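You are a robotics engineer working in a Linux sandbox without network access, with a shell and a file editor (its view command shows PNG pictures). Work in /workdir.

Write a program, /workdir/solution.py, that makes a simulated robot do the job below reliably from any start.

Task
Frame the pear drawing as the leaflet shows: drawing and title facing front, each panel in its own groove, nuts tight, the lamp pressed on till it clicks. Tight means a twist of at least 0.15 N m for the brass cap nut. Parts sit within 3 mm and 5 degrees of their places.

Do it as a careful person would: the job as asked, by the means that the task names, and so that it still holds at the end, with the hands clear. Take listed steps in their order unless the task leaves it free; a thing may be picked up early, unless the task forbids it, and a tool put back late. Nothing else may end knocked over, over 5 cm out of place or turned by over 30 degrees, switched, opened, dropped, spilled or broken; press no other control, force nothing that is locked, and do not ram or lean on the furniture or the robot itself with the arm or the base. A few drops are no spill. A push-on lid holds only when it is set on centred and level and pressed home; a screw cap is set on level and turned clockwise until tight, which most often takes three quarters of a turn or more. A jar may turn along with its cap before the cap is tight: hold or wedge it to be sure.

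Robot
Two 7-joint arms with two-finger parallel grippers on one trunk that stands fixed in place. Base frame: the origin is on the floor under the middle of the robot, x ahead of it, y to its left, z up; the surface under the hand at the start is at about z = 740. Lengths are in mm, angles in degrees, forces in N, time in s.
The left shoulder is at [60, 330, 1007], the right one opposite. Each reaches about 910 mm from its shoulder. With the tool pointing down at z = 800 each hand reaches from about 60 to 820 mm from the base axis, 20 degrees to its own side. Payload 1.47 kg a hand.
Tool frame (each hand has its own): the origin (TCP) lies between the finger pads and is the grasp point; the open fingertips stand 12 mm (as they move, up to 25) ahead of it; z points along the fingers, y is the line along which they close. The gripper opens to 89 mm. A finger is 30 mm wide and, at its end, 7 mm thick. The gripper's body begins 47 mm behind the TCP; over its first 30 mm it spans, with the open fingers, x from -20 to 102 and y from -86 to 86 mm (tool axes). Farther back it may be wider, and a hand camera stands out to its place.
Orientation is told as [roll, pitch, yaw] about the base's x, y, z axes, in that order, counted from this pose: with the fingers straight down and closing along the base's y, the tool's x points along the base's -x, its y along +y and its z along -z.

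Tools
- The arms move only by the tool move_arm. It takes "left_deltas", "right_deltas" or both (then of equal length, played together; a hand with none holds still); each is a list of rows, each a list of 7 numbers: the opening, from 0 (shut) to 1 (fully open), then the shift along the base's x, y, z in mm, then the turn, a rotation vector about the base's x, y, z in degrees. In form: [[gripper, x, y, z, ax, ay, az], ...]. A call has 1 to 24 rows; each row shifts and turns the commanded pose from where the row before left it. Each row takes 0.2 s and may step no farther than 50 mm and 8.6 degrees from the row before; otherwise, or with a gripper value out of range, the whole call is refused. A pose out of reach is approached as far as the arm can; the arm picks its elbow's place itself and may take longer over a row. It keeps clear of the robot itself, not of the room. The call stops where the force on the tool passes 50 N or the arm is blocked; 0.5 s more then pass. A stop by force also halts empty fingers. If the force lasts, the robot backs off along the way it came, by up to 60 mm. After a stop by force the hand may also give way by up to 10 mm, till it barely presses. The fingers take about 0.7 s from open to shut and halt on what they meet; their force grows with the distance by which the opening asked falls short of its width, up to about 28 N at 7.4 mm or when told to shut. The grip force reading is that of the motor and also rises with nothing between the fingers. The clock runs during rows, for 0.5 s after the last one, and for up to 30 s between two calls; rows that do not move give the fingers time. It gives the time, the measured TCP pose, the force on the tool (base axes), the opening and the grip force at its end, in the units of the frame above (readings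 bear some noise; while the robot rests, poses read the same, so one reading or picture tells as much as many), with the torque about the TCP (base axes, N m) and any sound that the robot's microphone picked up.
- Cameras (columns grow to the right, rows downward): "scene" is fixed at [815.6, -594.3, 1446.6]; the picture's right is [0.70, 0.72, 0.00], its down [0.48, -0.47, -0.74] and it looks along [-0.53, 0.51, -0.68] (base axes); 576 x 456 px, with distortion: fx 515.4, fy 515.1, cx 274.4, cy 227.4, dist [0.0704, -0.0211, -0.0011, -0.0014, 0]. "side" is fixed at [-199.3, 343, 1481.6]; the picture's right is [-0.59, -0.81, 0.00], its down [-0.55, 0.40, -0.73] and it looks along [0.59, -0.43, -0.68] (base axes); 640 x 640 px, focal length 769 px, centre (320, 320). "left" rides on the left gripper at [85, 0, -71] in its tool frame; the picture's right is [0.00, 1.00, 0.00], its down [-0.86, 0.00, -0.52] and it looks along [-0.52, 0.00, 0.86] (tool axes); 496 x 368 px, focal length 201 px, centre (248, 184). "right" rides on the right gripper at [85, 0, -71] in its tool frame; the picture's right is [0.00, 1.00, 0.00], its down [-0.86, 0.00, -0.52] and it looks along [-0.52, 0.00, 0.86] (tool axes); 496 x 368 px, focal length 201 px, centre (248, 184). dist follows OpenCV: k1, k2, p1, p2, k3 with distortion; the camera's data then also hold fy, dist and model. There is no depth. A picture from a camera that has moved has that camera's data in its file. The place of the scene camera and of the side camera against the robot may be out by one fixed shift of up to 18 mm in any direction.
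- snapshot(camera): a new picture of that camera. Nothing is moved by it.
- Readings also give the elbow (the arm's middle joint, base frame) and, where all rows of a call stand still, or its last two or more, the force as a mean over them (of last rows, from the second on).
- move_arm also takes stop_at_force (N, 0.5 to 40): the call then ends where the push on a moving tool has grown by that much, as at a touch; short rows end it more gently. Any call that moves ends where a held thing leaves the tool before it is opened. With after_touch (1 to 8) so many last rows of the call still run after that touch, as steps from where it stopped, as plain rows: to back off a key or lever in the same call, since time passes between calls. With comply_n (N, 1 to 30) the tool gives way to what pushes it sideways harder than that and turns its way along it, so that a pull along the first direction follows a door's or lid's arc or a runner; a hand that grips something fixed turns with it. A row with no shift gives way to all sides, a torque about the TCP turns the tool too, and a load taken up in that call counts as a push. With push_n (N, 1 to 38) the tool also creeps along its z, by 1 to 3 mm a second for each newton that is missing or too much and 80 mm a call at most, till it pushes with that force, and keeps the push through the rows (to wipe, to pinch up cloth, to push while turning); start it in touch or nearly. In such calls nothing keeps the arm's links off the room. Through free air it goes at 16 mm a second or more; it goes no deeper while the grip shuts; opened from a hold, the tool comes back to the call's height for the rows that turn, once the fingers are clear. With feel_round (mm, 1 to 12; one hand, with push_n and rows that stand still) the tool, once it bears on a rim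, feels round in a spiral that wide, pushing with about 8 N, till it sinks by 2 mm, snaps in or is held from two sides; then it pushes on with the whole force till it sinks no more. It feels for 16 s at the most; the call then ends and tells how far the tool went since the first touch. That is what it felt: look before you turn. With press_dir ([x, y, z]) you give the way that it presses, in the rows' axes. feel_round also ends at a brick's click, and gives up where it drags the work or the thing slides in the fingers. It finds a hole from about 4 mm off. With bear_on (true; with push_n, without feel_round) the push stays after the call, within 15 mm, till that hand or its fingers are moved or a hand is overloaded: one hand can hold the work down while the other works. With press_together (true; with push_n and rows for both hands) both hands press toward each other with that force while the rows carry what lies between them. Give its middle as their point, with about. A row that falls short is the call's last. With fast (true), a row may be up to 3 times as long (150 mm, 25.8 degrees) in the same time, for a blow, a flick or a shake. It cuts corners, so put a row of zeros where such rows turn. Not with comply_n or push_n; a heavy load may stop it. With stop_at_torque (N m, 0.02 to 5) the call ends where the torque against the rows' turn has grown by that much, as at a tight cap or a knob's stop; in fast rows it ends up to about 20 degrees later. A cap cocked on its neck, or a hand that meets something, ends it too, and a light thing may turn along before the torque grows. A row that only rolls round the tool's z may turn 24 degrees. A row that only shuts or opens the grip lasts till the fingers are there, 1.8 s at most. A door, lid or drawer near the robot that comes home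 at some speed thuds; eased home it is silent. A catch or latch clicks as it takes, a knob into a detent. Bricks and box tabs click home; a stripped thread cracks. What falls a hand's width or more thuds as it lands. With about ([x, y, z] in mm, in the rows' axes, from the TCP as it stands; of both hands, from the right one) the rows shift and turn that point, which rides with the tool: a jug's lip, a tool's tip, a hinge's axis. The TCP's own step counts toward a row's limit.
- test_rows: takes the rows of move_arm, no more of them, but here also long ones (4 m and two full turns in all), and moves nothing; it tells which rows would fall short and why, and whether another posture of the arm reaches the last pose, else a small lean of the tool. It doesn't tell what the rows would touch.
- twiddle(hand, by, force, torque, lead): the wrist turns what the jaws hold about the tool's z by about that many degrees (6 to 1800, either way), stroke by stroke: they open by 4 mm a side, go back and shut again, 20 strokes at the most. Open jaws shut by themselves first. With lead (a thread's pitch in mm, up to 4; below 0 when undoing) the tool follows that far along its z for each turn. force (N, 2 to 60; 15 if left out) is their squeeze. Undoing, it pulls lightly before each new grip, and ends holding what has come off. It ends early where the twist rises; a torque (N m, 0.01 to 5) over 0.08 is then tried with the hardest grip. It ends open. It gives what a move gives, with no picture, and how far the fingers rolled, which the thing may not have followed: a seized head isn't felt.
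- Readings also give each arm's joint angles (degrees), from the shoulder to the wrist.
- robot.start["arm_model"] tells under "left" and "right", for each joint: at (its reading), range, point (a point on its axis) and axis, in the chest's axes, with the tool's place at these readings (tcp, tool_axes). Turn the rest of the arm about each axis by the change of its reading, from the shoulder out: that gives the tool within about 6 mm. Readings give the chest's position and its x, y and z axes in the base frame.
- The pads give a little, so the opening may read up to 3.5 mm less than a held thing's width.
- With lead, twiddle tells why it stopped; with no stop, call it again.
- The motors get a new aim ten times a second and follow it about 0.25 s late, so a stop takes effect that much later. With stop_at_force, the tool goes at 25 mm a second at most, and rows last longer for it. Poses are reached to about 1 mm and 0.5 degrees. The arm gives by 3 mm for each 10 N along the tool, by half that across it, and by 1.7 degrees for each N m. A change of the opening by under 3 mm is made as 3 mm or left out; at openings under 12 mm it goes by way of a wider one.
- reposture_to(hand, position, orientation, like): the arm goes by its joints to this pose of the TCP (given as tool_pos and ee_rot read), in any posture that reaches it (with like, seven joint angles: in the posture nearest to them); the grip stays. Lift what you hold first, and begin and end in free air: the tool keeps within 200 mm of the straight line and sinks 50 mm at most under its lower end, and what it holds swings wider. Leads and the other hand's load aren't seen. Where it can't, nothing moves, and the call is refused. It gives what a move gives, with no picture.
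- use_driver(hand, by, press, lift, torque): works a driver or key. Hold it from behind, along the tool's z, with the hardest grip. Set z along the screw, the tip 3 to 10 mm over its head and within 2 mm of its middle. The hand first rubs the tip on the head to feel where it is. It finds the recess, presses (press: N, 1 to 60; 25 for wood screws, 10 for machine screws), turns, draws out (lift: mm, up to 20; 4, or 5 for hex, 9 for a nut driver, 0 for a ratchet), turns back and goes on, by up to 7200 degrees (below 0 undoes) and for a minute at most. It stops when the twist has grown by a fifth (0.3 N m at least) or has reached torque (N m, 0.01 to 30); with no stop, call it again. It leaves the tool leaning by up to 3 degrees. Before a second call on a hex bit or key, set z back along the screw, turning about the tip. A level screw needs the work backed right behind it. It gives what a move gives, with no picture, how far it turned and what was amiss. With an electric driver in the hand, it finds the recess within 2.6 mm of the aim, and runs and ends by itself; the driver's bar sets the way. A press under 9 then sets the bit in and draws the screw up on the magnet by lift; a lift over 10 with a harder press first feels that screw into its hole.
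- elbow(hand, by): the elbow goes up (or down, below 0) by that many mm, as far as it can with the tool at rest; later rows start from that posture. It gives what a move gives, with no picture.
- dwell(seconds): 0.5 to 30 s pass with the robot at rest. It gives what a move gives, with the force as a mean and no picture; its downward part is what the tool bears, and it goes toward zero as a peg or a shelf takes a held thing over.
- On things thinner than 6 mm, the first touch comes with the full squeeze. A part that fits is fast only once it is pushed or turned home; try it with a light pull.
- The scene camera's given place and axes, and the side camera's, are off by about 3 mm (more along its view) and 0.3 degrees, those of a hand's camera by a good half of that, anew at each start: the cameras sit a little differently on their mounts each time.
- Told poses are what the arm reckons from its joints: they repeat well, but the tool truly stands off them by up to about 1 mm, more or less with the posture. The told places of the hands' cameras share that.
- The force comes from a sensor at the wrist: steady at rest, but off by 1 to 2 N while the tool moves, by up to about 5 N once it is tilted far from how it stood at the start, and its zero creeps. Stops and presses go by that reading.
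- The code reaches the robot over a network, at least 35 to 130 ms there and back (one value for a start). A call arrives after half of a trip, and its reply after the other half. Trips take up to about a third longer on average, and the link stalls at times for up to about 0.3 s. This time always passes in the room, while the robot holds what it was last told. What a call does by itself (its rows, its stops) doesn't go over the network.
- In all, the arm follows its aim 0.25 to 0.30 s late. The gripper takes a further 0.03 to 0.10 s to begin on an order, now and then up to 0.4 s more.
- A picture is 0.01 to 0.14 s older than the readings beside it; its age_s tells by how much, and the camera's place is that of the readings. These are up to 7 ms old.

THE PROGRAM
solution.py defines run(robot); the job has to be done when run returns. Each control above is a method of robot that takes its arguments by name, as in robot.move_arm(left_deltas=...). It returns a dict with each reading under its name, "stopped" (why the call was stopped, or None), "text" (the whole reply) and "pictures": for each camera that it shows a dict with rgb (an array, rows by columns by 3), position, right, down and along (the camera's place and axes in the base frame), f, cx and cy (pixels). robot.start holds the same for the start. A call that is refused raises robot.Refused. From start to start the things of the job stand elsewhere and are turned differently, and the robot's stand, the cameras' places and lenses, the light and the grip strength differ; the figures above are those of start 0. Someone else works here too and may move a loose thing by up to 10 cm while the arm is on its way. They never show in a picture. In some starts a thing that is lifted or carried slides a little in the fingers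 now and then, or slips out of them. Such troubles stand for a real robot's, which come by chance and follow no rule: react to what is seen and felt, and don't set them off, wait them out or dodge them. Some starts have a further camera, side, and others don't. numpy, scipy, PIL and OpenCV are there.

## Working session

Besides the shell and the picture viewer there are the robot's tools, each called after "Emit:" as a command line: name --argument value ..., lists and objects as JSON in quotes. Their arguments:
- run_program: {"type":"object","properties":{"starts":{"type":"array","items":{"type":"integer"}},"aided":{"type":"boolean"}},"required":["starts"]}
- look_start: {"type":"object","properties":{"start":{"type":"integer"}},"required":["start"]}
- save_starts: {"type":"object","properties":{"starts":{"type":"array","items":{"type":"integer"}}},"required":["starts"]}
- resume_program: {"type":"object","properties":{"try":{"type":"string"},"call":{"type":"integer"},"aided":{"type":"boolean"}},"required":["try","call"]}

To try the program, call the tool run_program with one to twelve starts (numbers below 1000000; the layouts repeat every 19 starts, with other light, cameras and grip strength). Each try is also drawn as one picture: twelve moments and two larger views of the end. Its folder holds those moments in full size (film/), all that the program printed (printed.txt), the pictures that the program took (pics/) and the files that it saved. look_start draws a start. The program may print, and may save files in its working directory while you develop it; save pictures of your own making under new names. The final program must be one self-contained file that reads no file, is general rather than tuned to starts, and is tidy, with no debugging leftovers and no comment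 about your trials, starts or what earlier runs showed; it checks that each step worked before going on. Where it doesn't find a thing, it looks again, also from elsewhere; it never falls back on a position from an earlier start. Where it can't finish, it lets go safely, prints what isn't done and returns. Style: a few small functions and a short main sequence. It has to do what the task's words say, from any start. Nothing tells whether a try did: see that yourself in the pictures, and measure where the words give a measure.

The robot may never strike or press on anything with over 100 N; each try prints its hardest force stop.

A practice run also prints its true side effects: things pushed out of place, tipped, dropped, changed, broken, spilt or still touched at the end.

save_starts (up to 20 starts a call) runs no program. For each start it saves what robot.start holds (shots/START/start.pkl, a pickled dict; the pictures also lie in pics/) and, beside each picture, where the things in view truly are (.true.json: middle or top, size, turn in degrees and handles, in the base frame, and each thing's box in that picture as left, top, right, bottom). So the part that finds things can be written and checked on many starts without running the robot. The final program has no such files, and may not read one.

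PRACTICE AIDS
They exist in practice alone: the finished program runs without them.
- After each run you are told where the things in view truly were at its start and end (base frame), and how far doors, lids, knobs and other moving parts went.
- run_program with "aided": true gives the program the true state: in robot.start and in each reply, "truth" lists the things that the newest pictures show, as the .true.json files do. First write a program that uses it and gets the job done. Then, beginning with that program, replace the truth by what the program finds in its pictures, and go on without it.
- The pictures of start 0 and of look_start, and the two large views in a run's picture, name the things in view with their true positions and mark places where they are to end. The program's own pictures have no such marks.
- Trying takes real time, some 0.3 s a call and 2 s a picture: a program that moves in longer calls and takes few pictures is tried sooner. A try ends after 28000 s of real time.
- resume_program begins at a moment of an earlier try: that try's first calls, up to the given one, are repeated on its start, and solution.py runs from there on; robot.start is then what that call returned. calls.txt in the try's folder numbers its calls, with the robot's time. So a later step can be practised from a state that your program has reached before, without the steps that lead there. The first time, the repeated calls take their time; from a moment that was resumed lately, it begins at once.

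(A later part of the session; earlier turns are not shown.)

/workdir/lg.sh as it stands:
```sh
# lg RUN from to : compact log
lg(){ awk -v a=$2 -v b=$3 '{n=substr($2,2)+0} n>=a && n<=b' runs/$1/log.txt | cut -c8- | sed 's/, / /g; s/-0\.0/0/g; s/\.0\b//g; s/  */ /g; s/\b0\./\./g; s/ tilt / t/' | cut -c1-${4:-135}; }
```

```bash
cd /workdir; ls -la --time-style=full-iso runs/041_start73 | awk '{print $7, $9}' | sort | tail -12; cat runs/041_start73/log.txt | cut -c1-170 | tail -30; df -h /workdir | tail -1; for s in 62 63 64 65 66 67 68 69 70 71 72 73; do echo $s $(ls -l --time-style=+%H:%M runs/041_start$s/*.pk | awk '{print $6}' | sort | sed -n '1p;$p') $(ls -l --time-style=+%H:%M runs/041_start$s/log.txt | awk '{print $6}'); done
```

```text
12:01:33.717558303 m71.pk
12:01:47.395055422 m74.pk
12:02:03.731054688 m77.pk
12:02:20.723053925 m82.pk
12:02:22.533859466 state84.pk
12:02:40.381674928 m88.pk
12:02:51.151052559 log.txt
12:02:51.154082179 m92.pk
12:03:16.171051435 calls.log
12:03:16.657186768 pics
12:04:03.335049317 film
12:04:04.355049271 .
    49 #24 survey 10 [400.3, -45.7] [('short rail', [249.0, 25.0, 754.0]), ('post', [465.0, -256.0, 846.0]), ('post', [471.0, -374.0, 766.0]), ('long rail', [234.0, -265.
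    49 #24   grooves [0.0, 1.0]
    87 #27   grooves [0.0, 0.0, 1.0, 0.0]
    87 #27 PLAN short rail right c23 w40 lean 0/0 tip[0.0, -0.0, 2.0] to short rail [405.0, -46.0, 768.0] (7s, real 819)
   100 #31   seen [0.7, -0.0, 0.6, -0.5, -0.1, 0.1] support 0.84
   105 #35   seen [0.0, 0.1, 0.5, 0.1, -0.0, -0.1] support 0.80
   124 #43   meas d [0.4, 0.1, -0.7, 0.3, -0.0, -0.0] goal [-0.0, 0.2, 0.1] off [0.6, 0.3, 33.9, -0.0, -0.0, -0.1] sup [0.76, 0.61] 
   127 #46   meas d [-0.0, -0.3, 0.1, 0.1, 0.0, 0.0] goal [0.0, 0.2, 0.1] off [0.5, -1.0, 16.1, 0.0, -0.1, -0.1] sup [0.67, 0.66] 
   132 #47   dip aim [0.0, 0.2, 0.1] foot [-0.4, 0.7, 0.7] F [-0.1, -0.2, -0.4]
   132 #49   meas d [0.3, -0.2, -0.4, -0.5, -0.0, -0.1] goal [0.0, 0.2, 0.1] off [-0.2, 0.2, 0.2, -0.5, -0.0, -0.0] sup [0.54, 0.65] 
   138 #54   meas d [-0.1, -0.2, -0.1, 0.1, 0.4, 0.0] goal [0.2, 0.2, 0.1] off [-0.0, 0.3, 0.0, -0.1, 0.3, -0.2] sup [0.61, 0.77] 
   138 #54 PLAN post right c19 w40 lean 30/30 tip[0.0, -2.0, 113.0] to post [405.0, -152.0, 754.0] (46s, real 997)
   159 #58   seen [-1.2, 1.4, 0.1, 0.1, -0.0, -0.1] support 0.75
   164 #62   seen [-0.0, -0.5, -0.0, -0.1, -0.1, -0.0] support 0.82
   190 #71   meas d [0.3, -0.6, -0.4, -0.5, -0.0, 0.0] goal [0.2, 0.4, 0.1] off [0.3, -0.2, 40.9, -0.3, -0.1, 0.2] sup [0.66, 0.69] 
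   193 #74   meas d [0.1, 1.9, 0.2, 0.7, -0.0, 0.0] goal [0.1, 0.3, 0.1] off [0.1, 1.1, 21.7, 0.3, -0.1, 0.1] sup [0.63, 0.8] 
   198 #75   dip aim [0.1, 0.3, 0.1] foot [-0.3, 0.5, 5.8] F [0.0, -0.4, -0.5]
   198 #77   meas d [0.1, 0.0, 0.2, -0.1, 0.0, -0.0] goal [0.1, 0.4, 0.0] off [-0.4, 0.2, 6.0, 0.3, -0.1, 0.1] sup [0.59, 0.71] 
   204 #82   meas d [-0.2, -0.4, -0.2, -0.0, 0.0, -0.2] goal [0.2, 0.4, 0.0] off [0.1, -0.2, 0.2, -0.1, -0.1, -0.0] sup [0.57, 0.69] 
   204 #84   grooves [1.0, 0.0]
   204 #84 PLAN post right c25 w22 lean 45/45 tip[-4.0, 0.0, 133.0] to post [405.0, 60.0, 754.0] (8s, real 1182)
   216 #88   seen [0.0, 0.4, -0.1, -0.1, -0.2, 0.2] support 0.66
   220 #92   seen [0.4, -0.7, -0.1, -0.1, -0.1, 0.2] support 0.51
/dev/vda        252G   14G   68G  17% /
62 11:43 12:43 12:44
63 11:44 12:47 12:48
64 11:43 12:53 12:55
65 11:44 12:54 12:54
66 11:43 12:49 12:50
67 11:44 12:53 12:54
68 11:44 12:54 12:54
69 11:43 12:53 12:53
70 11:43 12:52 12:52
71 11:43 13:36 13:41
72 11:43 13:52 13:59
73 11:44 12:02 12:02
```

```bash
cd /workdir; cat tmp/logged.py; cat build.py
```

```text
import pickle,time,os
_T0=time.time();_S={'clock':0,'n':0,'snaps':[],'k':0}
def log(*a):
    with open('log.txt','a') as f: print(f"{_S['clock']:6.0f} #{_S['n']}",*a,file=f)
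def _r(v,n=1): return np.round(np.asarray(v,float),n).tolist()
def _pr(T): return _r(np.r_[T[:3,3],gap(pose(),T)[1]])
def _rel(A,B): return _r(np.r_[gap(A,B)],1)
_vi=View.__init__
def _init(s,picture,hand,rb):
    _vi(s,picture,hand,rb);s.raw=({k:picture[k] for k in('rgb','position','right','down','along','f','cx','cy')},hand.side,rb);s.truth=_S.get('truth')
View.__init__=_init
_call=Hand.call
def _c(s,control,**a):
    rows=a.get(s.side+'_deltas');_S['n']+=1
    try: r=getattr(s.robot,control)(**a)
    except s.robot.Refused as e: log('   ! refused',s.side,control,str(e)[:60],_r(s.q,0),_r(a.get('like',0),0));raise
    _S['clock']=r['clock']
    extra={k:r[k] for k in r if not k.startswith(('left_','right_','left j','right j','chest','text','stopped','pict','clock','truth','stops','head'))}
    if control!='snapshot':
        with open('calls.log','a') as f: print(f"{r['clock']:6.0f} #{_S['n']}",s.side[0],control,len(rows or ()),a.get('stop_at_force',''),r[s.side+'_tool_pos'],r[s.side+'_ee_rot'],'F',r[s.side+'_contact_force'],'M',r[s.side+'_moment'],'w',r[s.side+'_grip_width'],'q',_r(r[s.side+'_joint angles'],0),r['stopped'] or '',extra or '',file=f)
    if extra or r['stopped'] and "row's line" not in r['stopped'] or control=='twiddle': log('   !',s.side,control,r[s.side+'_tool_pos'],r[s.side+'_contact_force'],r[s.side+'_moment'],r['stopped'],extra)
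    class R:
        pass
    real=s.robot;fake=R();fake.Refused=real.Refused;setattr(fake,control,lambda **k:r);s.robot=fake
    try: return _call(s,control,**a)
    finally: s.robot=real
Hand.call=_c
def _state(hands):
    sc=hands[0].scene
    return dict(board=sc.board,plinth=sc.plinth.pose,leaflet=sc.leaflet.pose,rack=sc.rack,parts=[(p.pose,SEATS.index(p.seat) if p.seat else None) for p in sc.parts],mounts={h.side:h.mount for h in hands})
_find=Scene.find
def _f(s,views):
    _S['k']+=1;pickle.dump([v.raw for v in views],open('survey.pk' if not s.known else f"resurvey{_S['k']}.pk",'wb'));_find(s,views)
    log('survey',len(views),_r(s.plinth.pose[:2,3]),[(p.name,None if p.pose is None else _r(p.middle,0)) for p in s.parts if not p.seat and p.name not in PANELS])
Scene.find=_f
_np=next_plan
def next_plan(hands,name):
    pickle.dump(_state(hands),open(f"state{_S['n']}.pk",'wb'));t=time.time()
    p=_np(hands,name);a,b=p.part.pose@p.tool,p.goal@p.tool
    log(f"PLAN {p.part.name} {p.hand.side} c{p.cost:.0f} w{p.width:.0f} lean {angle(a[:3,2],-Z):.0f}/{angle(b[:3,2],-Z):.0f} tip{_r(apply(p.tool,(0,0,fingertip(p.width))),0)} to {p.seat.name} {_r(p.goal[:3,3],0)} ({time.time()-t:.0f}s, real {time.time()-_T0:.0f})")
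    return p
_fo=fit_one
_pick=pick
def pick(plan):
    global fit_one
    def fo(shape,T,sigma,views,blockers,reaches=(5,3,2,1.5)):
        F=_fo(shape,T,sigma,views,blockers,reaches);log('  seen',_rel(T,F),'support %.2f'%support(shape,F,views,blockers))
        pickle.dump(dict(views=[v.raw for v in views],state=_state([plan.hand,plan.hand.other]),part=plan.hand.scene.parts.index(plan.part),T=F),open(f"m{_S['n']}.pk",'wb'));return F
    fit_one=fo
    try: _pick(plan)
    finally: fit_one=_fo
_measure=measure
def measure(plan,views,sigma,frame,guesses):
    st=_state([plan.hand,plan.hand.other]);T,goal=_measure(plan,views,sigma,frame,guesses);b=plan.hand.scene.others(plan.part)
    log('  meas d',_rel(plan.part.pose,T),'goal',_r(goal[:3,3]-plan.goal[:3,3]),'off',_rel(goal,T),'sup',[round(support(plan.part.shape,T,[v],b),2).item() for v in views],_tr(plan.part,T,views))
    pickle.dump(dict(views=[v.raw for v in views],backs=[v.backdrop and v.backdrop.raw for v in views],truth=[v.truth for v in views],state=st,part=plan.hand.scene.parts.index(plan.part),T=T,goal=plan.goal,seat=SEATS.index(plan.seat) if plan.seat in SEATS else None,sigma=sigma,frame=frame,guesses=guesses,side=plan.hand.side),open(f"m{_S['n']}.pk",'wb'))
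    return T,goal
_print=print
def print(*a,**k):
    if 'file' not in k: log('>>>',*a)
    _print(*a,**k)
_snap=Hand.snap
def _s(s):
    _S['n']+=1;real=s.robot
    class R:
        def snapshot(_,**k):
            r=real.snapshot(**k);_S['truth']=r.get('truth');return r
    s.robot=R()
    try: return _snap(s)
    finally: s.robot=real
def _tr(part,T,views):
    ts=[t for v in views for t in (v.truth or ()) if isinstance(t,dict) and part.name.split()[0] in t['name'] and 'centre' in t]
    if not ts: return ''
    c=apply(T,(part.shape.corners.min(0)+part.shape.corners.max(0))/2);t=min(ts,key=lambda t:norm(c-t['centre']))
    return f"err {_r(c-t['centre'])} tilt {t.get('tilt')}"
_press=press
def press(hands,plan,goal,height):
    log('  press',plan.part.name,_r(height),'top',_r(apply(goal,plan.seat.top)));_press(hands,plan,goal,height)
_dip=dip
def dip(plan,aim,height):
    _dip(plan,aim,height);h=plan.hand
    log('  dip aim',_r(aim[:3,3]-plan.goal[:3,3]),'foot',_r(plan.part.pose[:3,3]-plan.goal[:3,3]),'F',_r(h.force))
Hand.snap=_s
_fg=find_grooves
def find_grooves(hands,post,views):
    global grooviness
    g=grooviness;V=[]
    def gg(*a): V.append(round(float(g(*a)),1));return V[-1]
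    grooviness=gg
    try: _fg(hands,post,views)
    finally: grooviness=g
    log('  grooves',V)
_pd=Hand.push_down
def _p(s,**k):
    _pd(s,**k);log('  push',k,_r(s.load.pose[:3,3]),'F',_r(s.force))
Hand.push_down=_p
_ff=feel_foot
def feel_foot(plan):
    a=plan.hand.hold;_ff(plan);log('  foot felt',_r(plan.hand.hold[:3,3]-a[:3,3]))
_fl=find_lie;_look=look
def find_lie(hands,nut):
    global look
    V=[];before=nut.pose
    def look(*a):
        V.append(_look(*a));return V[-1]
    try: _fl(hands,nut)
    finally: look=_look
    V=list(filter(None,V));B=hands[0].scene.others(nut);a=nut.pose[:3,2]
    tr=[(t['centre'],t.get('tilt'),t['yaw']) for t in (V[0].truth or []) if isinstance(t,dict) and 'nut' in t['name'] and norm(np.array(t['centre'])-nut.middle)<40]
    log('LIE',len(V),_r(apply(before,NUT.middle),0),'->',_r(nut.middle),'tilt',round(angle(a,Z)),'yaw',round(np.degrees(np.arctan2(a[0],-a[1]))),'sup',round(support(NUT,nut.pose,V,B),2),'hole',round(hollowness(nut.pose,V,B),2),tr)
    pickle.dump(dict(views=[v.raw for v in V],state=_state(hands),part=hands[0].scene.parts.index(nut),T=nut.pose,before=before,tr=tr),open(f"lie{_S['n']}.pk",'wb'))
import glob,sys
src=''.join(open(f).read() for f in sorted(glob.glob('/workdir/src/*.py')))
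if len(sys.argv)>1: src+='\n'+open(sys.argv[1]).read()
open('/workdir/solution.py','w').write(src)
```

```bash
cd /workdir; free -m; cat /sys/fs/cgroup/memory.max /sys/fs/cgroup/memory.events 2>/dev/null; (dmesg 2>/dev/null | tail -5); cat runs/041_start73/printed.txt | head; ls runs/041_start73; cat dry.py | head -80
```

```text
               total        used        free      shared  buff/cache   available
Mem:            3984         311        3721          13         150        3672
Swap:              0           0           0
calls.log
calls.txt
film
film.png
log.txt
m31.pk
m35.pk
m43.pk
m46.pk
m49.pk
m54.pk
m58.pk
m62.pk
m71.pk
m74.pk
m77.pk
m82.pk
m88.pk
m92.pk
pics
printed.txt
solution.py
state27.pk
state54.pk
state84.pk
survey.pk
"""dry run of solution.py on a kinematic fake robot: python dry.py LAYOUT"""
import sys,os,pickle,traceback,numpy as np
os.makedirs('/tmp/dry'+sys.argv[1],exist_ok=True);os.chdir('/tmp/dry'+sys.argv[1])
for f in('log.txt','calls.log'):
    if os.path.exists(f): os.remove(f)
s=int(sys.argv[1]);G={'__name__':'sol'};exec(compile(open('/workdir/solution.py').read(),'solution.py','exec'),G);globals().update({k:v for k,v in G.items() if k[0]!='_' and k!='print'})
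class Robot:
    class Refused(Exception): pass
    def __init__(r):
        r.start=pickle.load(open(f'/workdir/shots/{s}/start.pkl','rb'));r.t=0;r.n=0
        r.arm={k:Arm(r.start,k) for k in('left','right')};r.q={k:np.array(r.start[k+'_joint angles']) for k in r.arm}
        r.T={k:tool_pose(r.start,k) for k in r.arm};r.w={k:88.7 for k in r.arm}
    def rep(r,**k):
        d=dict(clock=r.t,stopped=None,text='');r.n+=1
        for h in r.arm:
            d.update({h+'_tool_pos':r.T[h][:3,3].round(1).tolist(),h+'_ee_rot':Rotation.from_matrix(r.T[h][:3,:3]@np.diag([-1.,1,-1])).as_euler('xyz',degrees=True).round(2).tolist(),h+'_grip_width':r.w[h],h+'_joint angles':r.q[h].tolist(),h+'_contact_force':[0,0,0],h+'_moment':[0,0,0]})
        d.update(k);return d
    def move_arm(r,left_deltas=None,right_deltas=None,stop_at_force=None,**k):
        h='left' if left_deltas else 'right';rows=left_deltas or right_deltas;assert len(rows)<=24
        f=sys._getframe();names=[]
        while f:
            names.append(f.f_code.co_name)
            if f.f_code.co_name=='pick' and 'plan' in f.f_locals: plan=f.f_locals['plan']
            f=f.f_back
        for row in rows:
            assert norm(np.array(row[1:4]))<=50 and norm(np.array(row[4:]))<=8.6
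            r.T[h]=pose(r.T[h][:3,3]+row[1:4],pose(turn=row[4:])[:3,:3]@r.T[h][:3,:3]);r.q[h]=r.arm[h].solve(r.T[h][None],r.q[h])[0][0];r.t+=.2
        if row[0]>0: r.w[h]=row[0]*88.7
        elif 'grip' in names: r.w[h]=plan.width if 'pick' in names else 0
        r.t+=.6
        if 'feel_foot' in names and stop_at_force==4: r.T[h]=raised(r.T[h],7);return r.rep(stopped="row's line")
        if 'press' in names and stop_at_force: return r.rep(stopped="row's line",heard='snap')
        return r.rep()
    def reposture_to(r,hand,position,orientation,like):
        r.T[hand]=tool_pose({'a_tool_pos':position,'a_ee_rot':orientation},'a');r.q[hand]=np.array(like);r.t+=3;return r.rep()
    def twiddle(r,hand,**k): r.t+=150;r.w[hand]=36;r.k=getattr(r,'k',0)+1;return r.rep(stopped=None if r.k%5 else 'the twist at the wrist rose to the torque asked for',**{'fingers rolled':450})
    def dwell(r,**k): return r.rep()
    def snapshot(r,camera):
        C=r.T[camera]@CAMERA;r.t+=.6
        return r.rep(pictures={camera:dict(rgb=np.full((368,496,3),250 if '<genexpr>' in [f.name for f in traceback.extract_stack()] else 99,np.uint8),position=C[:3,3],right=C[:3,0],down=C[:3,1],along=C[:3,2],f=201,cx=248,cy=184)})
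B,L,P=pickle.load(open(f'/workdir/tmp/scene{s}.pk','rb'))
def find(sc,views):
    if not sc.known:
        sc.board=sc.plinth.pose=sc.holders.pose=B;sc.leaflet.pose=L;sc.known=True
        for p,T in zip(sc.parts,P): p.pose=T
        sc.rack={p.name:p.pose for p in sc.parts}
Scene.find=find;G['find_lie']=lambda *a:None;G['find_board']=lambda v:B;G['support']=lambda *a:np.float64(.6);G['edge_hits']=lambda *a:np.full(200,.6)
r=Robot();G['run'](r);print(s,'clock',round(r.t),'calls',r.n)
```

```bash
cd /workdir; cat src/a_geom.py
```

```text
"""Frames the pear drawing: plinth, rail, posts, four panels, top rail, nuts, lamp arm, lamp, title.

Each part is found in the hand cameras' pictures by its known shape, gripped where the hand is free
both at its start and at its place, measured again in the fingers, and then felt into its seat.
Lengths are in mm, angles in degrees; poses are 4 x 4 matrices in the base frame.
"""
import copy
import functools
import itertools
from dataclasses import dataclass

import cv2
import numpy as np
from scipy.spatial.transform import Rotation


class Trouble(Exception):
    """A step did not go as it should."""


class NoWay(Trouble):
    """A hand has no free way to where it should go."""


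# ---------------------------------------------------------------- poses

X, Y, Z = np.eye(3)
inv = np.linalg.inv
RANDOM = np.random.default_rng(0)


def pose(p=(0, 0, 0), turn=(0, 0, 0)):
    """The pose at p, turned by a rotation vector or matrix."""
    T = np.eye(4)
    turn = np.asarray(turn, float)
    T[:3, :3] = turn if turn.ndim == 2 else cv2.Rodrigues(np.radians(turn))[0]
    T[:3, 3] = p
    return T


def aimed(p, z, y):
    """The pose at p with this z axis, and its y axis as near to y as it can be."""
    z = unit(np.asarray(z, float))
    x = unit(np.cross(y, z))
    return pose(p, np.c_[x, np.cross(z, x), z])


def off_from(target, turn, up, far):
    """The point from which the target is seen so far off, in this heading and so steeply down."""
    return apply(pose(target, turn * Z) @ pose(turn=up * Y), -far * X)


def raised(T, by):
    return pose(by * Z) @ T


def apply(T, points):
    points = np.asarray(points, float) @ np.swapaxes(T[..., :3, :3], -1, -2)
    return points + (T[:3, 3] if T.ndim == 2 else T[..., None, :3, 3])


def gap(A, B):
    """Shift and turn, in the base's axes, that lead from A to B."""
    turn = Rotation.from_matrix(B[..., :3, :3] @ np.swapaxes(A[..., :3, :3], -1, -2))
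    return B[..., :3, 3] - A[..., :3, 3], turn.as_rotvec(degrees=True)


def norm(v):
    return np.linalg.norm(v, axis=-1)


def unit(v):
    return v / (norm(v)[..., None] + 1e-9)


def angle(a, b):
    return np.degrees(np.arccos(np.clip((unit(a) * unit(b)).sum(-1), -1, 1)))


# ---------------------------------------------------------------- boxes, as matrices that map the cube [-1, 1]^3

CUBE = np.array(list(itertools.product((-1, 1), repeat=3)), float)
SIDE_PAIRS = np.array(list(itertools.combinations(range(6), 2))).T
NO_BOXES = np.zeros((0, 4, 4))


def span(middle, width):
    return middle - width / 2, middle + width / 2


def box(x, y, z):
    """Each argument is a span, or a width about zero."""
    lo, hi = np.array([span(0, a) if np.isscalar(a) else a for a in (x, y, z)], float).T
    return pose((lo + hi) / 2, np.diag(np.abs(hi - lo) / 2))


def grown(boxes, by):
    boxes = np.array(boxes)
    boxes[..., :3, :3] *= 1 + by / np.linalg.norm(boxes[..., :3, :3], axis=-2, keepdims=True)
    return boxes


def bounds(boxes, margin):
    spread = np.abs(boxes[..., :3, :3]).sum(-1) + margin
    return boxes[..., :3, 3] - spread, boxes[..., :3, 3] + spread


def separation(sets, boxes, reach=40):
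    """For each set of boxes (n x m), its distance from the other boxes: below 0 inside, at most reach."""
    (low, high), (begin, end) = bounds(sets, reach), bounds(boxes, 0)
    near = np.flatnonzero(((begin < high.max((0, 1), initial=-1e9)) & (end > low.min((0, 1), initial=1e9))).all(-1))
    n, m, k = np.nonzero(np.all([(begin[near, j] < high[..., j, None]) & (end[near, j] > low[..., j, None]) for j in range(3)], 0))
    a, b = sets[n, m, :3], boxes[near[k], :3]
    sides = np.concatenate([a[..., :3], b[..., :3]], 2)
    axes = unit(np.cross(sides[..., SIDE_PAIRS[0]], sides[..., SIDE_PAIRS[1]], axis=1).transpose(0, 2, 1) + 1e-3)
    gaps = np.abs(axes @ (a - b)[..., 3:])[..., 0] - np.abs(axes @ sides).sum(2)
    least = np.full(len(sets), float(reach))
    np.minimum.at(least, n, gaps.max(1, initial=-1e9))
    return least


def in_boxes(points, boxes):
    """The points in the coordinates of each box (boxes x 3 x points)."""
    return (inv(boxes) @ np.c_[points, np.ones(len(points))].T)[:, :3]


def within(points, boxes):
    return (np.abs(in_boxes(points, boxes)) < 1).all(1).any(0)


def first_hit(eye, points, boxes):
    """The share of the way from eye to each point at which a box is met (inf where none is)."""
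    local = in_boxes(np.vstack([points, eye]), boxes).astype(np.float32)
    start, ray = local[..., -1:], local[..., :-1] - local[..., -1:]
    ray[ray == 0] = 1e-9
    middle, half = -start / ray, np.abs(1 / ray)
    enter, leave = (middle - half).max(1), (middle + half).min(1)
    return np.where((enter < leave) & (leave > 0), enter, np.inf).min(0, initial=np.inf)


def hidden(points, eye, boxes):
    return first_hit(eye, points, boxes) < 1


def box_edges(b):
    pairs = [(p, q) for p, q in itertools.combinations(CUBE, 2) if np.count_nonzero(p - q) == 1]
    return list(apply(b, pairs))


def rim(x, y, z):
    """The four edges of a level rectangle."""
    return [edge for edge in box_edges(box(x, y, (z - 1, z))) if edge[:, 2].min() > z - 0.5]


def circle(x, y, z, radius, sides=16):
    a = np.linspace(0, 2 * np.pi, sides, endpoint=False)
    return np.c_[x + radius * np.cos(a), y + radius * np.sin(a), np.full(sides, z)]


def loop(points):
    return list(np.stack([points, np.roll(points, 1, 0)], 1))


def turned(x, y, profile):
    """Points on an upright turned body; the profile lists (radius, z)."""
    return np.vstack([circle(x, y, z, radius, 24) for radius, z in profile])


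def dotted(lines, spacing):
    """Points spaced along the lines, and the lines' directions there."""
    lines = np.reshape(lines, (-1, 2, 3))
    along = lines[:, 1] - lines[:, 0]
    counts = np.maximum(1, norm(along) // spacing).astype(int)
    k = np.repeat(np.arange(len(lines)), counts)
    share = (np.arange(len(k)) - np.repeat(np.cumsum(counts) - counts, counts) + 1) / (counts[k] + 1)
    return lines[k, 0] + share[:, None] * along[k], unit(along[k])


class Shape:
    """Boxes, further lines drawn on them, and round bodies, of which others may show from below; a colour for each box and body."""

    def __init__(self, boxes, lines=(), rounds=(), colours=0, spacing=3.0, clear=False, underside=()):
        self.rounds, self.spacing, self.clear, self.underside = rounds, spacing, clear, underside
        self.blocks = np.reshape(boxes, (-1, 4, 4))
        self.boxes = np.array(list(boxes) + [box(*zip(r.min(0), r.max(0))) for r in rounds])
        self.corners = np.vstack([apply(b, CUBE) for b in self.boxes])
        self.middle = self.boxes[0, :3, 3]
        self.dots = dotted([edge for b in boxes for edge in box_edges(b)] + list(lines), spacing)
        self.colours = np.broadcast_to(colours, len(self.boxes))
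        self.size = np.ptp(self.corners, axis=0)
        cores = [b @ np.diag([*np.maximum(0.3, 1 - 3 / norm(b[:3, :3].T)), 1]) for b in self.boxes]
        spots = [dotted(box_edges(b) if k == 0 else apply(b, [CUBE[:4], CUBE[:3:-1]]).swapaxes(0, 1), self.size.max() / 9)[0]
                 for k, b in enumerate(cores)]
        spots[0] = np.vstack([spots[0], apply(cores[0], CUBE)])
        self.beyond = apply(grown(self.boxes[0], 6), np.vstack([CUBE, dotted(box_edges(pose()), 0.6)[0]]))
        self.spots, self.spot_colours = np.vstack(spots), np.repeat(self.colours, [len(s) for s in spots])

    def outline(self, eye):
        """Points on the edges that show from eye, and the edges' directions."""
        lines = []
        for points in unit(eye)[2] < 0.25 and self.underside or self.rounds:
            seen = apply(inv(aimed(eye, points.mean(0) - eye, (0.3, 0.5, 0.7))), points)
            hull = cv2.convexHull((1000 * seen[:, :2] / seen[:, 2:]).astype(np.float32), returnPoints=False)
            lines += loop(points[hull[:, 0]])
        points, along = map(np.vstack, zip(self.dots, dotted(lines, self.spacing)))
        seen = ~hidden(points, eye, grown(self.blocks, -0.15))
        return points[seen], along[seen]


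class Thing:
    """A shape with a name, a pose (None while it isn't known), the seat that it has been put in and the plans tried on it."""

    def __init__(self, name, shape, at=None):
        self.name, self.shape, self.pose, self.seat, self.tried = name, shape, at, None, []

    @property
    def boxes(self):
        return self.pose @ self.shape.boxes

    @property
    def middle(self):
        return apply(self.pose, self.shape.middle)


def boxes_of(things):
    return np.vstack([NO_BOXES] + [thing.boxes for thing in things if thing.pose is not None])
```

```bash
cd /workdir; . ./lg.sh; for s in 71 72; do grep -n "PLAN title" runs/041_start$s/log.txt | head -1; awk '/PLAN title/{f=1} f' runs/041_start$s/log.txt | cut -c1-210 | head -24; echo; done
```

```text
126:  1157 #439 PLAN title left c90 w3 lean 0/0 tip[0.0, -0.0, 12.0] to rest [306.0, -65.0, 746.0] (55s, real 3781)
  1157 #439 PLAN title left c90 w3 lean 0/0 tip[0.0, -0.0, 12.0] to rest [306.0, -65.0, 746.0] (55s, real 3781)
  1194 #443   seen [-0.2, 0.0, 0.0, -0.0, 0.0, 0.6] support 0.66
  1199 #447   seen [-0.1, -0.2, 0.0, 0.1, 0.0, 0.0] support 0.72
  1206 #450    ! left move_arm [364.1, 132.0, 1041.5] [-0.5, -0.3, 0.6] [0.06, -0.08, -0.03] stopped in row 15 (left hand): the held thing left the tool; the commanded pose is now the measured one {'heard': 'th
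  1206 #450 >>> Trouble: the title slipped out of the fingers
  1236 #467 survey 8 [449.4, 55.3] [('title', [647.0, -204.0, 773.0])]
  1236 #467 >>> Trouble: no hand can take the title
  1299 #485 survey 8 [449.4, 55.3] [('title', [647.0, -204.0, 773.0])]
  1299 #485 >>> Trouble: no hand can take the title
  1359 #501 survey 8 [449.4, 55.3] [('title', [647.0, -204.0, 773.0])]
  1359 #501 >>> Trouble: no hand can take the title
  1422 #518 survey 8 [449.4, 55.3] [('title', [647.0, -204.0, 773.0])]
  1422 #518 >>> Trouble: no hand can take the title
  1479 #534 survey 8 [449.4, 55.3] [('title', [647.0, -204.0, 773.0])]
  1479 #534 >>> Trouble: no hand can take the title
  1529 #542    ! refused right reposture_to it found no way there; nothing moved [9.0, -39.0, -19.0, 117.0, -12.0, 101.0, -98.0] [-34.0, -96.0, -2.0, 164.0, 18.0, 83.0, 4.0]
  1531 #544    ! refused right reposture_to it found no way there; nothing moved [-13.0, -68.0, -10.0, 141.0, 3.0, 92.0, -47.0] [-34.0, -96.0, -2.0, 164.0, 18.0, 83.0, 4.0]
  1552 #558 survey 8 [449.4, 55.3] [('title', [647.0, -204.0, 773.0])]
  1552 #558 >>> Trouble: no hand can take the title
  1610 #574 survey 8 [449.4, 55.3] [('title', [647.0, -204.0, 773.0])]
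  1610 #574 >>> Trouble: no hand can take the title
  1678 #593 survey 8 [449.4, 55.3] [('title', [647.0, -204.0, 773.0])]
  1678 #593 >>> Trouble: no hand can take the title
  1733 #609 survey 8 [449.4, 55.3] [('title', [647.0, -204.0, 773.0])]

130:  1162 #447 PLAN title right c86 w3 lean 0/0 tip[0.0, 6.0, 12.0] to rest [289.0, 142.0, 746.0] (159s, real 3953)
  1162 #447 PLAN title right c86 w3 lean 0/0 tip[0.0, 6.0, 12.0] to rest [289.0, 142.0, 746.0] (159s, real 3953)
  1202 #451   seen [-0.5, 0.7, -0.0, -0.0, -0.1, 0.3] support 0.80
  1206 #455   seen [0.5, 0.1, -0.0, -0.0, 0.0, -0.1] support 0.69
  1222 #466   meas d [-0.0, 0.0, 0.0, -0.0, -0.0, -0.0] goal [0.0, 0.0, 0.0] off [-0.1, 0.1, 25.3, -0.1, 0.1, -0.3] sup [0.48, 0.19] 
  1224 #469   meas d [-0.0, -0.0, 0.0, -0.0, -0.0, -0.0] goal [0.0, 0.0, 0.0] off [0.3, 0.7, 6.1, -0.1, 0.1, -0.3] sup [0.56, 0.55] 
  1227 #470   dip aim [0.0, 0.0, 0.0] foot [0.5, -0.2, 0.2] F [-0.6, -0.8, 3.8]
  1227 #472   meas d [0.0, -0.0, 0.0, -0.0, -0.0, -0.0] goal [0.0, 0.0, 0.0] off [0.5, -0.2, 0.2, -0.2, -0.1, -0.4] sup [0.52, 0.46] 
  1231 #476   meas d [-0.4, -0.4, -0.2, 0.2, 0.1, -0.1] goal [0.0, 0.0, 0.0] off [0.1, -0.6, 0.0, -0.0, 0.0, -0.5] sup [0.53, 0.34] 
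  1231 #476 PLAN title left c62 w60 lean 45/45 tip[10.0, 0.0, 20.0] to title [370.0, -45.0, 761.0] (5s, real 4073)
  1249 #481   seen [-1.1, 1.0, 0.6, -0.1, 0.3, 0.0] support 0.86
  1254 #485   seen [-0.2, 0.8, 0.4, 0.4, 0.3, -0.0] support 0.79
  1259 #488    ! left move_arm [332.4, 41.9, 827.1] [-0.5, 0.7, 0.1] [-0.08, -0.03, -0.09] stopped in row 5 (left hand): the held thing left the tool; the commanded pose is now the measured one {}
  1259 #488 >>> Trouble: the title slipped out of the fingers
  1310 #509 survey 8 [400.6, -45.3] [('title', [292.0, 101.0, 747.0])]
  1310 #509 >>> Trouble: no hand can take the title
  1376 #527 survey 8 [400.6, -45.3] [('title', [292.0, 101.0, 747.0])]
  1376 #527 >>> Trouble: no hand can take the title
  1437 #544 survey 8 [400.6, -45.3] [('title', [292.0, 101.0, 747.0])]
  1437 #544 >>> Trouble: no hand can take the title
  1498 #560 survey 8 [400.6, -45.3] [('title', [292.0, 101.0, 747.0])]
  1498 #560 >>> Trouble: no hand can take the title
  1570 #579 survey 8 [400.6, -45.3] [('title', [292.0, 101.0, 747.0])]
  1570 #579 >>> Trouble: no hand can take the title
  1626 #595 survey 8 [400.6, -45.3] [('title', [292.0, 101.0, 747.0])]
```

```bash
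cd /workdir; cat tmp/st2.py; python tmp/st2.py | cut -c1-200; ls runs | wc -l
```

```text
import re,glob,sys
for r in sorted(glob.glob('runs/0[2-9][0-9]_start*')):
    if len(sys.argv)>1 and r[5:8]<sys.argv[1]: continue
    try: L=open(r+'/log.txt').read().split('\n');C=open(r+'/calls.log').read().split('\n')
    except Exception: continue
    plan=None
    for k,l in enumerate(L):
        if 'PLAN' in l: plan=l
        if '>>>' in l and ('slipped' in l or 'left the tool' in l):
            n=int(l.split()[1][1:]);n0=int(plan.split()[1][1:])
            cs=[c for c in C if c and n0<int(c.split()[1][1:])<=n]
            pos=[[round(float(x)) for x in re.search(r'\[(.*?)\]',c).group(1).split(',')] for c in cs]
            w=[float(re.search(r' w (\S+)',c).group(1)) for c in cs]
            g=next((i for i in range(1,len(w)) if w[i]<w[i-1]-5),0)
            name=re.search(r'PLAN (.*?) (left|right)',plan).group(1)
            nxt=next((x for x in L[k:] if ' survey ' in x),'')
            print(r[5:],name,'grip',pos[g],'prev',pos[-2],'drop',pos[-1],'calls',len(pos)-g-1,'found',re.findall(r"\('%s', (\[.*?\]|None)"%name,nxt),'|',L[-2][12:50])
027_start1 post grip [620, -78, 786] prev [620, -79, 832] drop [694, -342, 873] calls 3 found ['[374.0, -372.0, 757.0]', '[712.0, -308.0, 760.0]'] | >>> Not done: lamp, title
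027_start16 short rail grip [383, -113, 811] prev [406, -47, 822] drop [404, -48, 813] calls 7 found ['None'] | >>> Not done: short rail, post, post, 
028_start21 title grip [310, 440, 1157] prev [353, 246, 831] drop [461, -45, 830] calls 8 found ['[437.0, -60.0, 747.0]'] | >>> Not done: title
028_start29 short rail grip [255, 149, 774] prev [255, 149, 774] drop [255, 149, 803] calls 1 found ['[255.0, 149.0, 755.0]'] | >>> The drawing is framed.
028_start29 post grip [434, -362, 777] prev [434, -362, 777] drop [434, -361, 806] calls 1 found ['[434.0, -361.0, 757.0]'] | >>> The drawing is framed.
031_start38 nut grip [416, -359, 774] prev [416, -359, 774] drop [416, -359, 804] calls 1 found ['[418.0, -358.0, 756.0]'] | >>> The drawing is framed.
031_start49 long rail grip [289, -367, 775] prev [289, -367, 775] drop [289, -367, 799] calls 1 found ['[299.0, 84.0, 754.0]'] | >>> The drawing is framed.
031_start51 short rail grip [596, 179, 775] prev [596, 179, 775] drop [596, 178, 805] calls 1 found ['[596.0, 179.0, 754.0]'] | >>> The drawing is framed.
031_start51 clear pane grip [525, 390, 911] prev [525, 391, 941] drop [525, 390, 1076] calls 2 found [] | >>> The drawing is framed.
031_start53 window mount grip [310, 439, 1157] prev [340, 240, 1074] drop [323, -75, 1188] calls 8 found [] | >>> Not done: window mount, clear pane
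031_start55 nut grip [462, 13, 774] prev [462, 13, 818] drop [444, 40, 914] calls 3 found ['[495.0, 48.0, 756.0]', '[520.0, -295.0, 756.0]'] | >>> Not done: nut, lamp arm, lamp, tit
032_start74 short rail grip [359, 15, 775] prev [359, 14, 819] drop [290, -67, 821] calls 3 found ['None'] | >>> Not done: short rail, post, post, 
035_start74 nut grip [521, -295, 773] prev [521, -295, 818] drop [491, -353, 890] calls 3 found ['[483.0, -297.0, 756.0]'] | >>> Not done: nut, lamp arm, lamp, tit
038_start58 nut grip [470, -255, 773] prev [471, -255, 888] drop [471, -255, 888] calls 5 found ['[454.0, -184.0, 756.0]', '[444.0, -200.0, 756.0]'] | >>> Not done: nut, nut, lamp arm, lamp
038_start59 nut grip [470, -244, 772] prev [469, -244, 887] drop [469, -244, 887] calls 5 found ['[471.0, -305.0, 756.0]', '[474.0, -194.0, 762.0]'] | >>> Not done: nut, lamp arm, lamp, tit
041_start62 pear drawing grip [310, 440, 1157] prev [476, 198, 920] drop [475, 198, 1037] calls 6 found [] | >>> The drawing is framed.
041_start63 short rail grip [370, 116, 773] prev [369, 116, 817] drop [415, 85, 986] calls 3 found ['[377.0, 115.0, 754.0]'] | >>> The drawing is framed.
041_start65 short rail grip [320, 116, 773] prev [320, 117, 818] drop [323, 118, 972] calls 3 found ['[327.0, 120.0, 754.0]'] | >>> The drawing is framed.
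041_start65 nut grip [420, -255, 772] prev [419, -255, 817] drop [443, -250, 931] calls 3 found ['[444.0, -245.0, 756.0]'] | >>> The drawing is framed.
041_start67 nut grip [432, -254, 772] prev [433, -254, 817] drop [435, -254, 824] calls 3 found ['[433.0, -251.0, 756.0]'] | >>> The drawing is framed.
041_start67 nut grip [432, -250, 774] prev [432, -250, 819] drop [434, -249, 826] calls 3 found ['[435.0, -259.0, 756.0]'] | >>> The drawing is framed.
041_start69 long rail grip [270, -140, 772] prev [270, -140, 817] drop [246, -24, 1013] calls 3 found ['[254.0, -50.0, 754.0]'] | >>> The drawing is framed.
041_start71 title grip [310, 345, 787] prev [309, 345, 831] drop [364, 132, 1042] calls 3 found ['[647.0, -204.0, 773.0]'] | >>> Not done: title
041_start72 title grip [322, -248, 1180] prev [286, 138, 826] drop [332, 42, 827] calls 8 found ['[292.0, 101.0, 747.0]'] | >>> Not done: title
116
```

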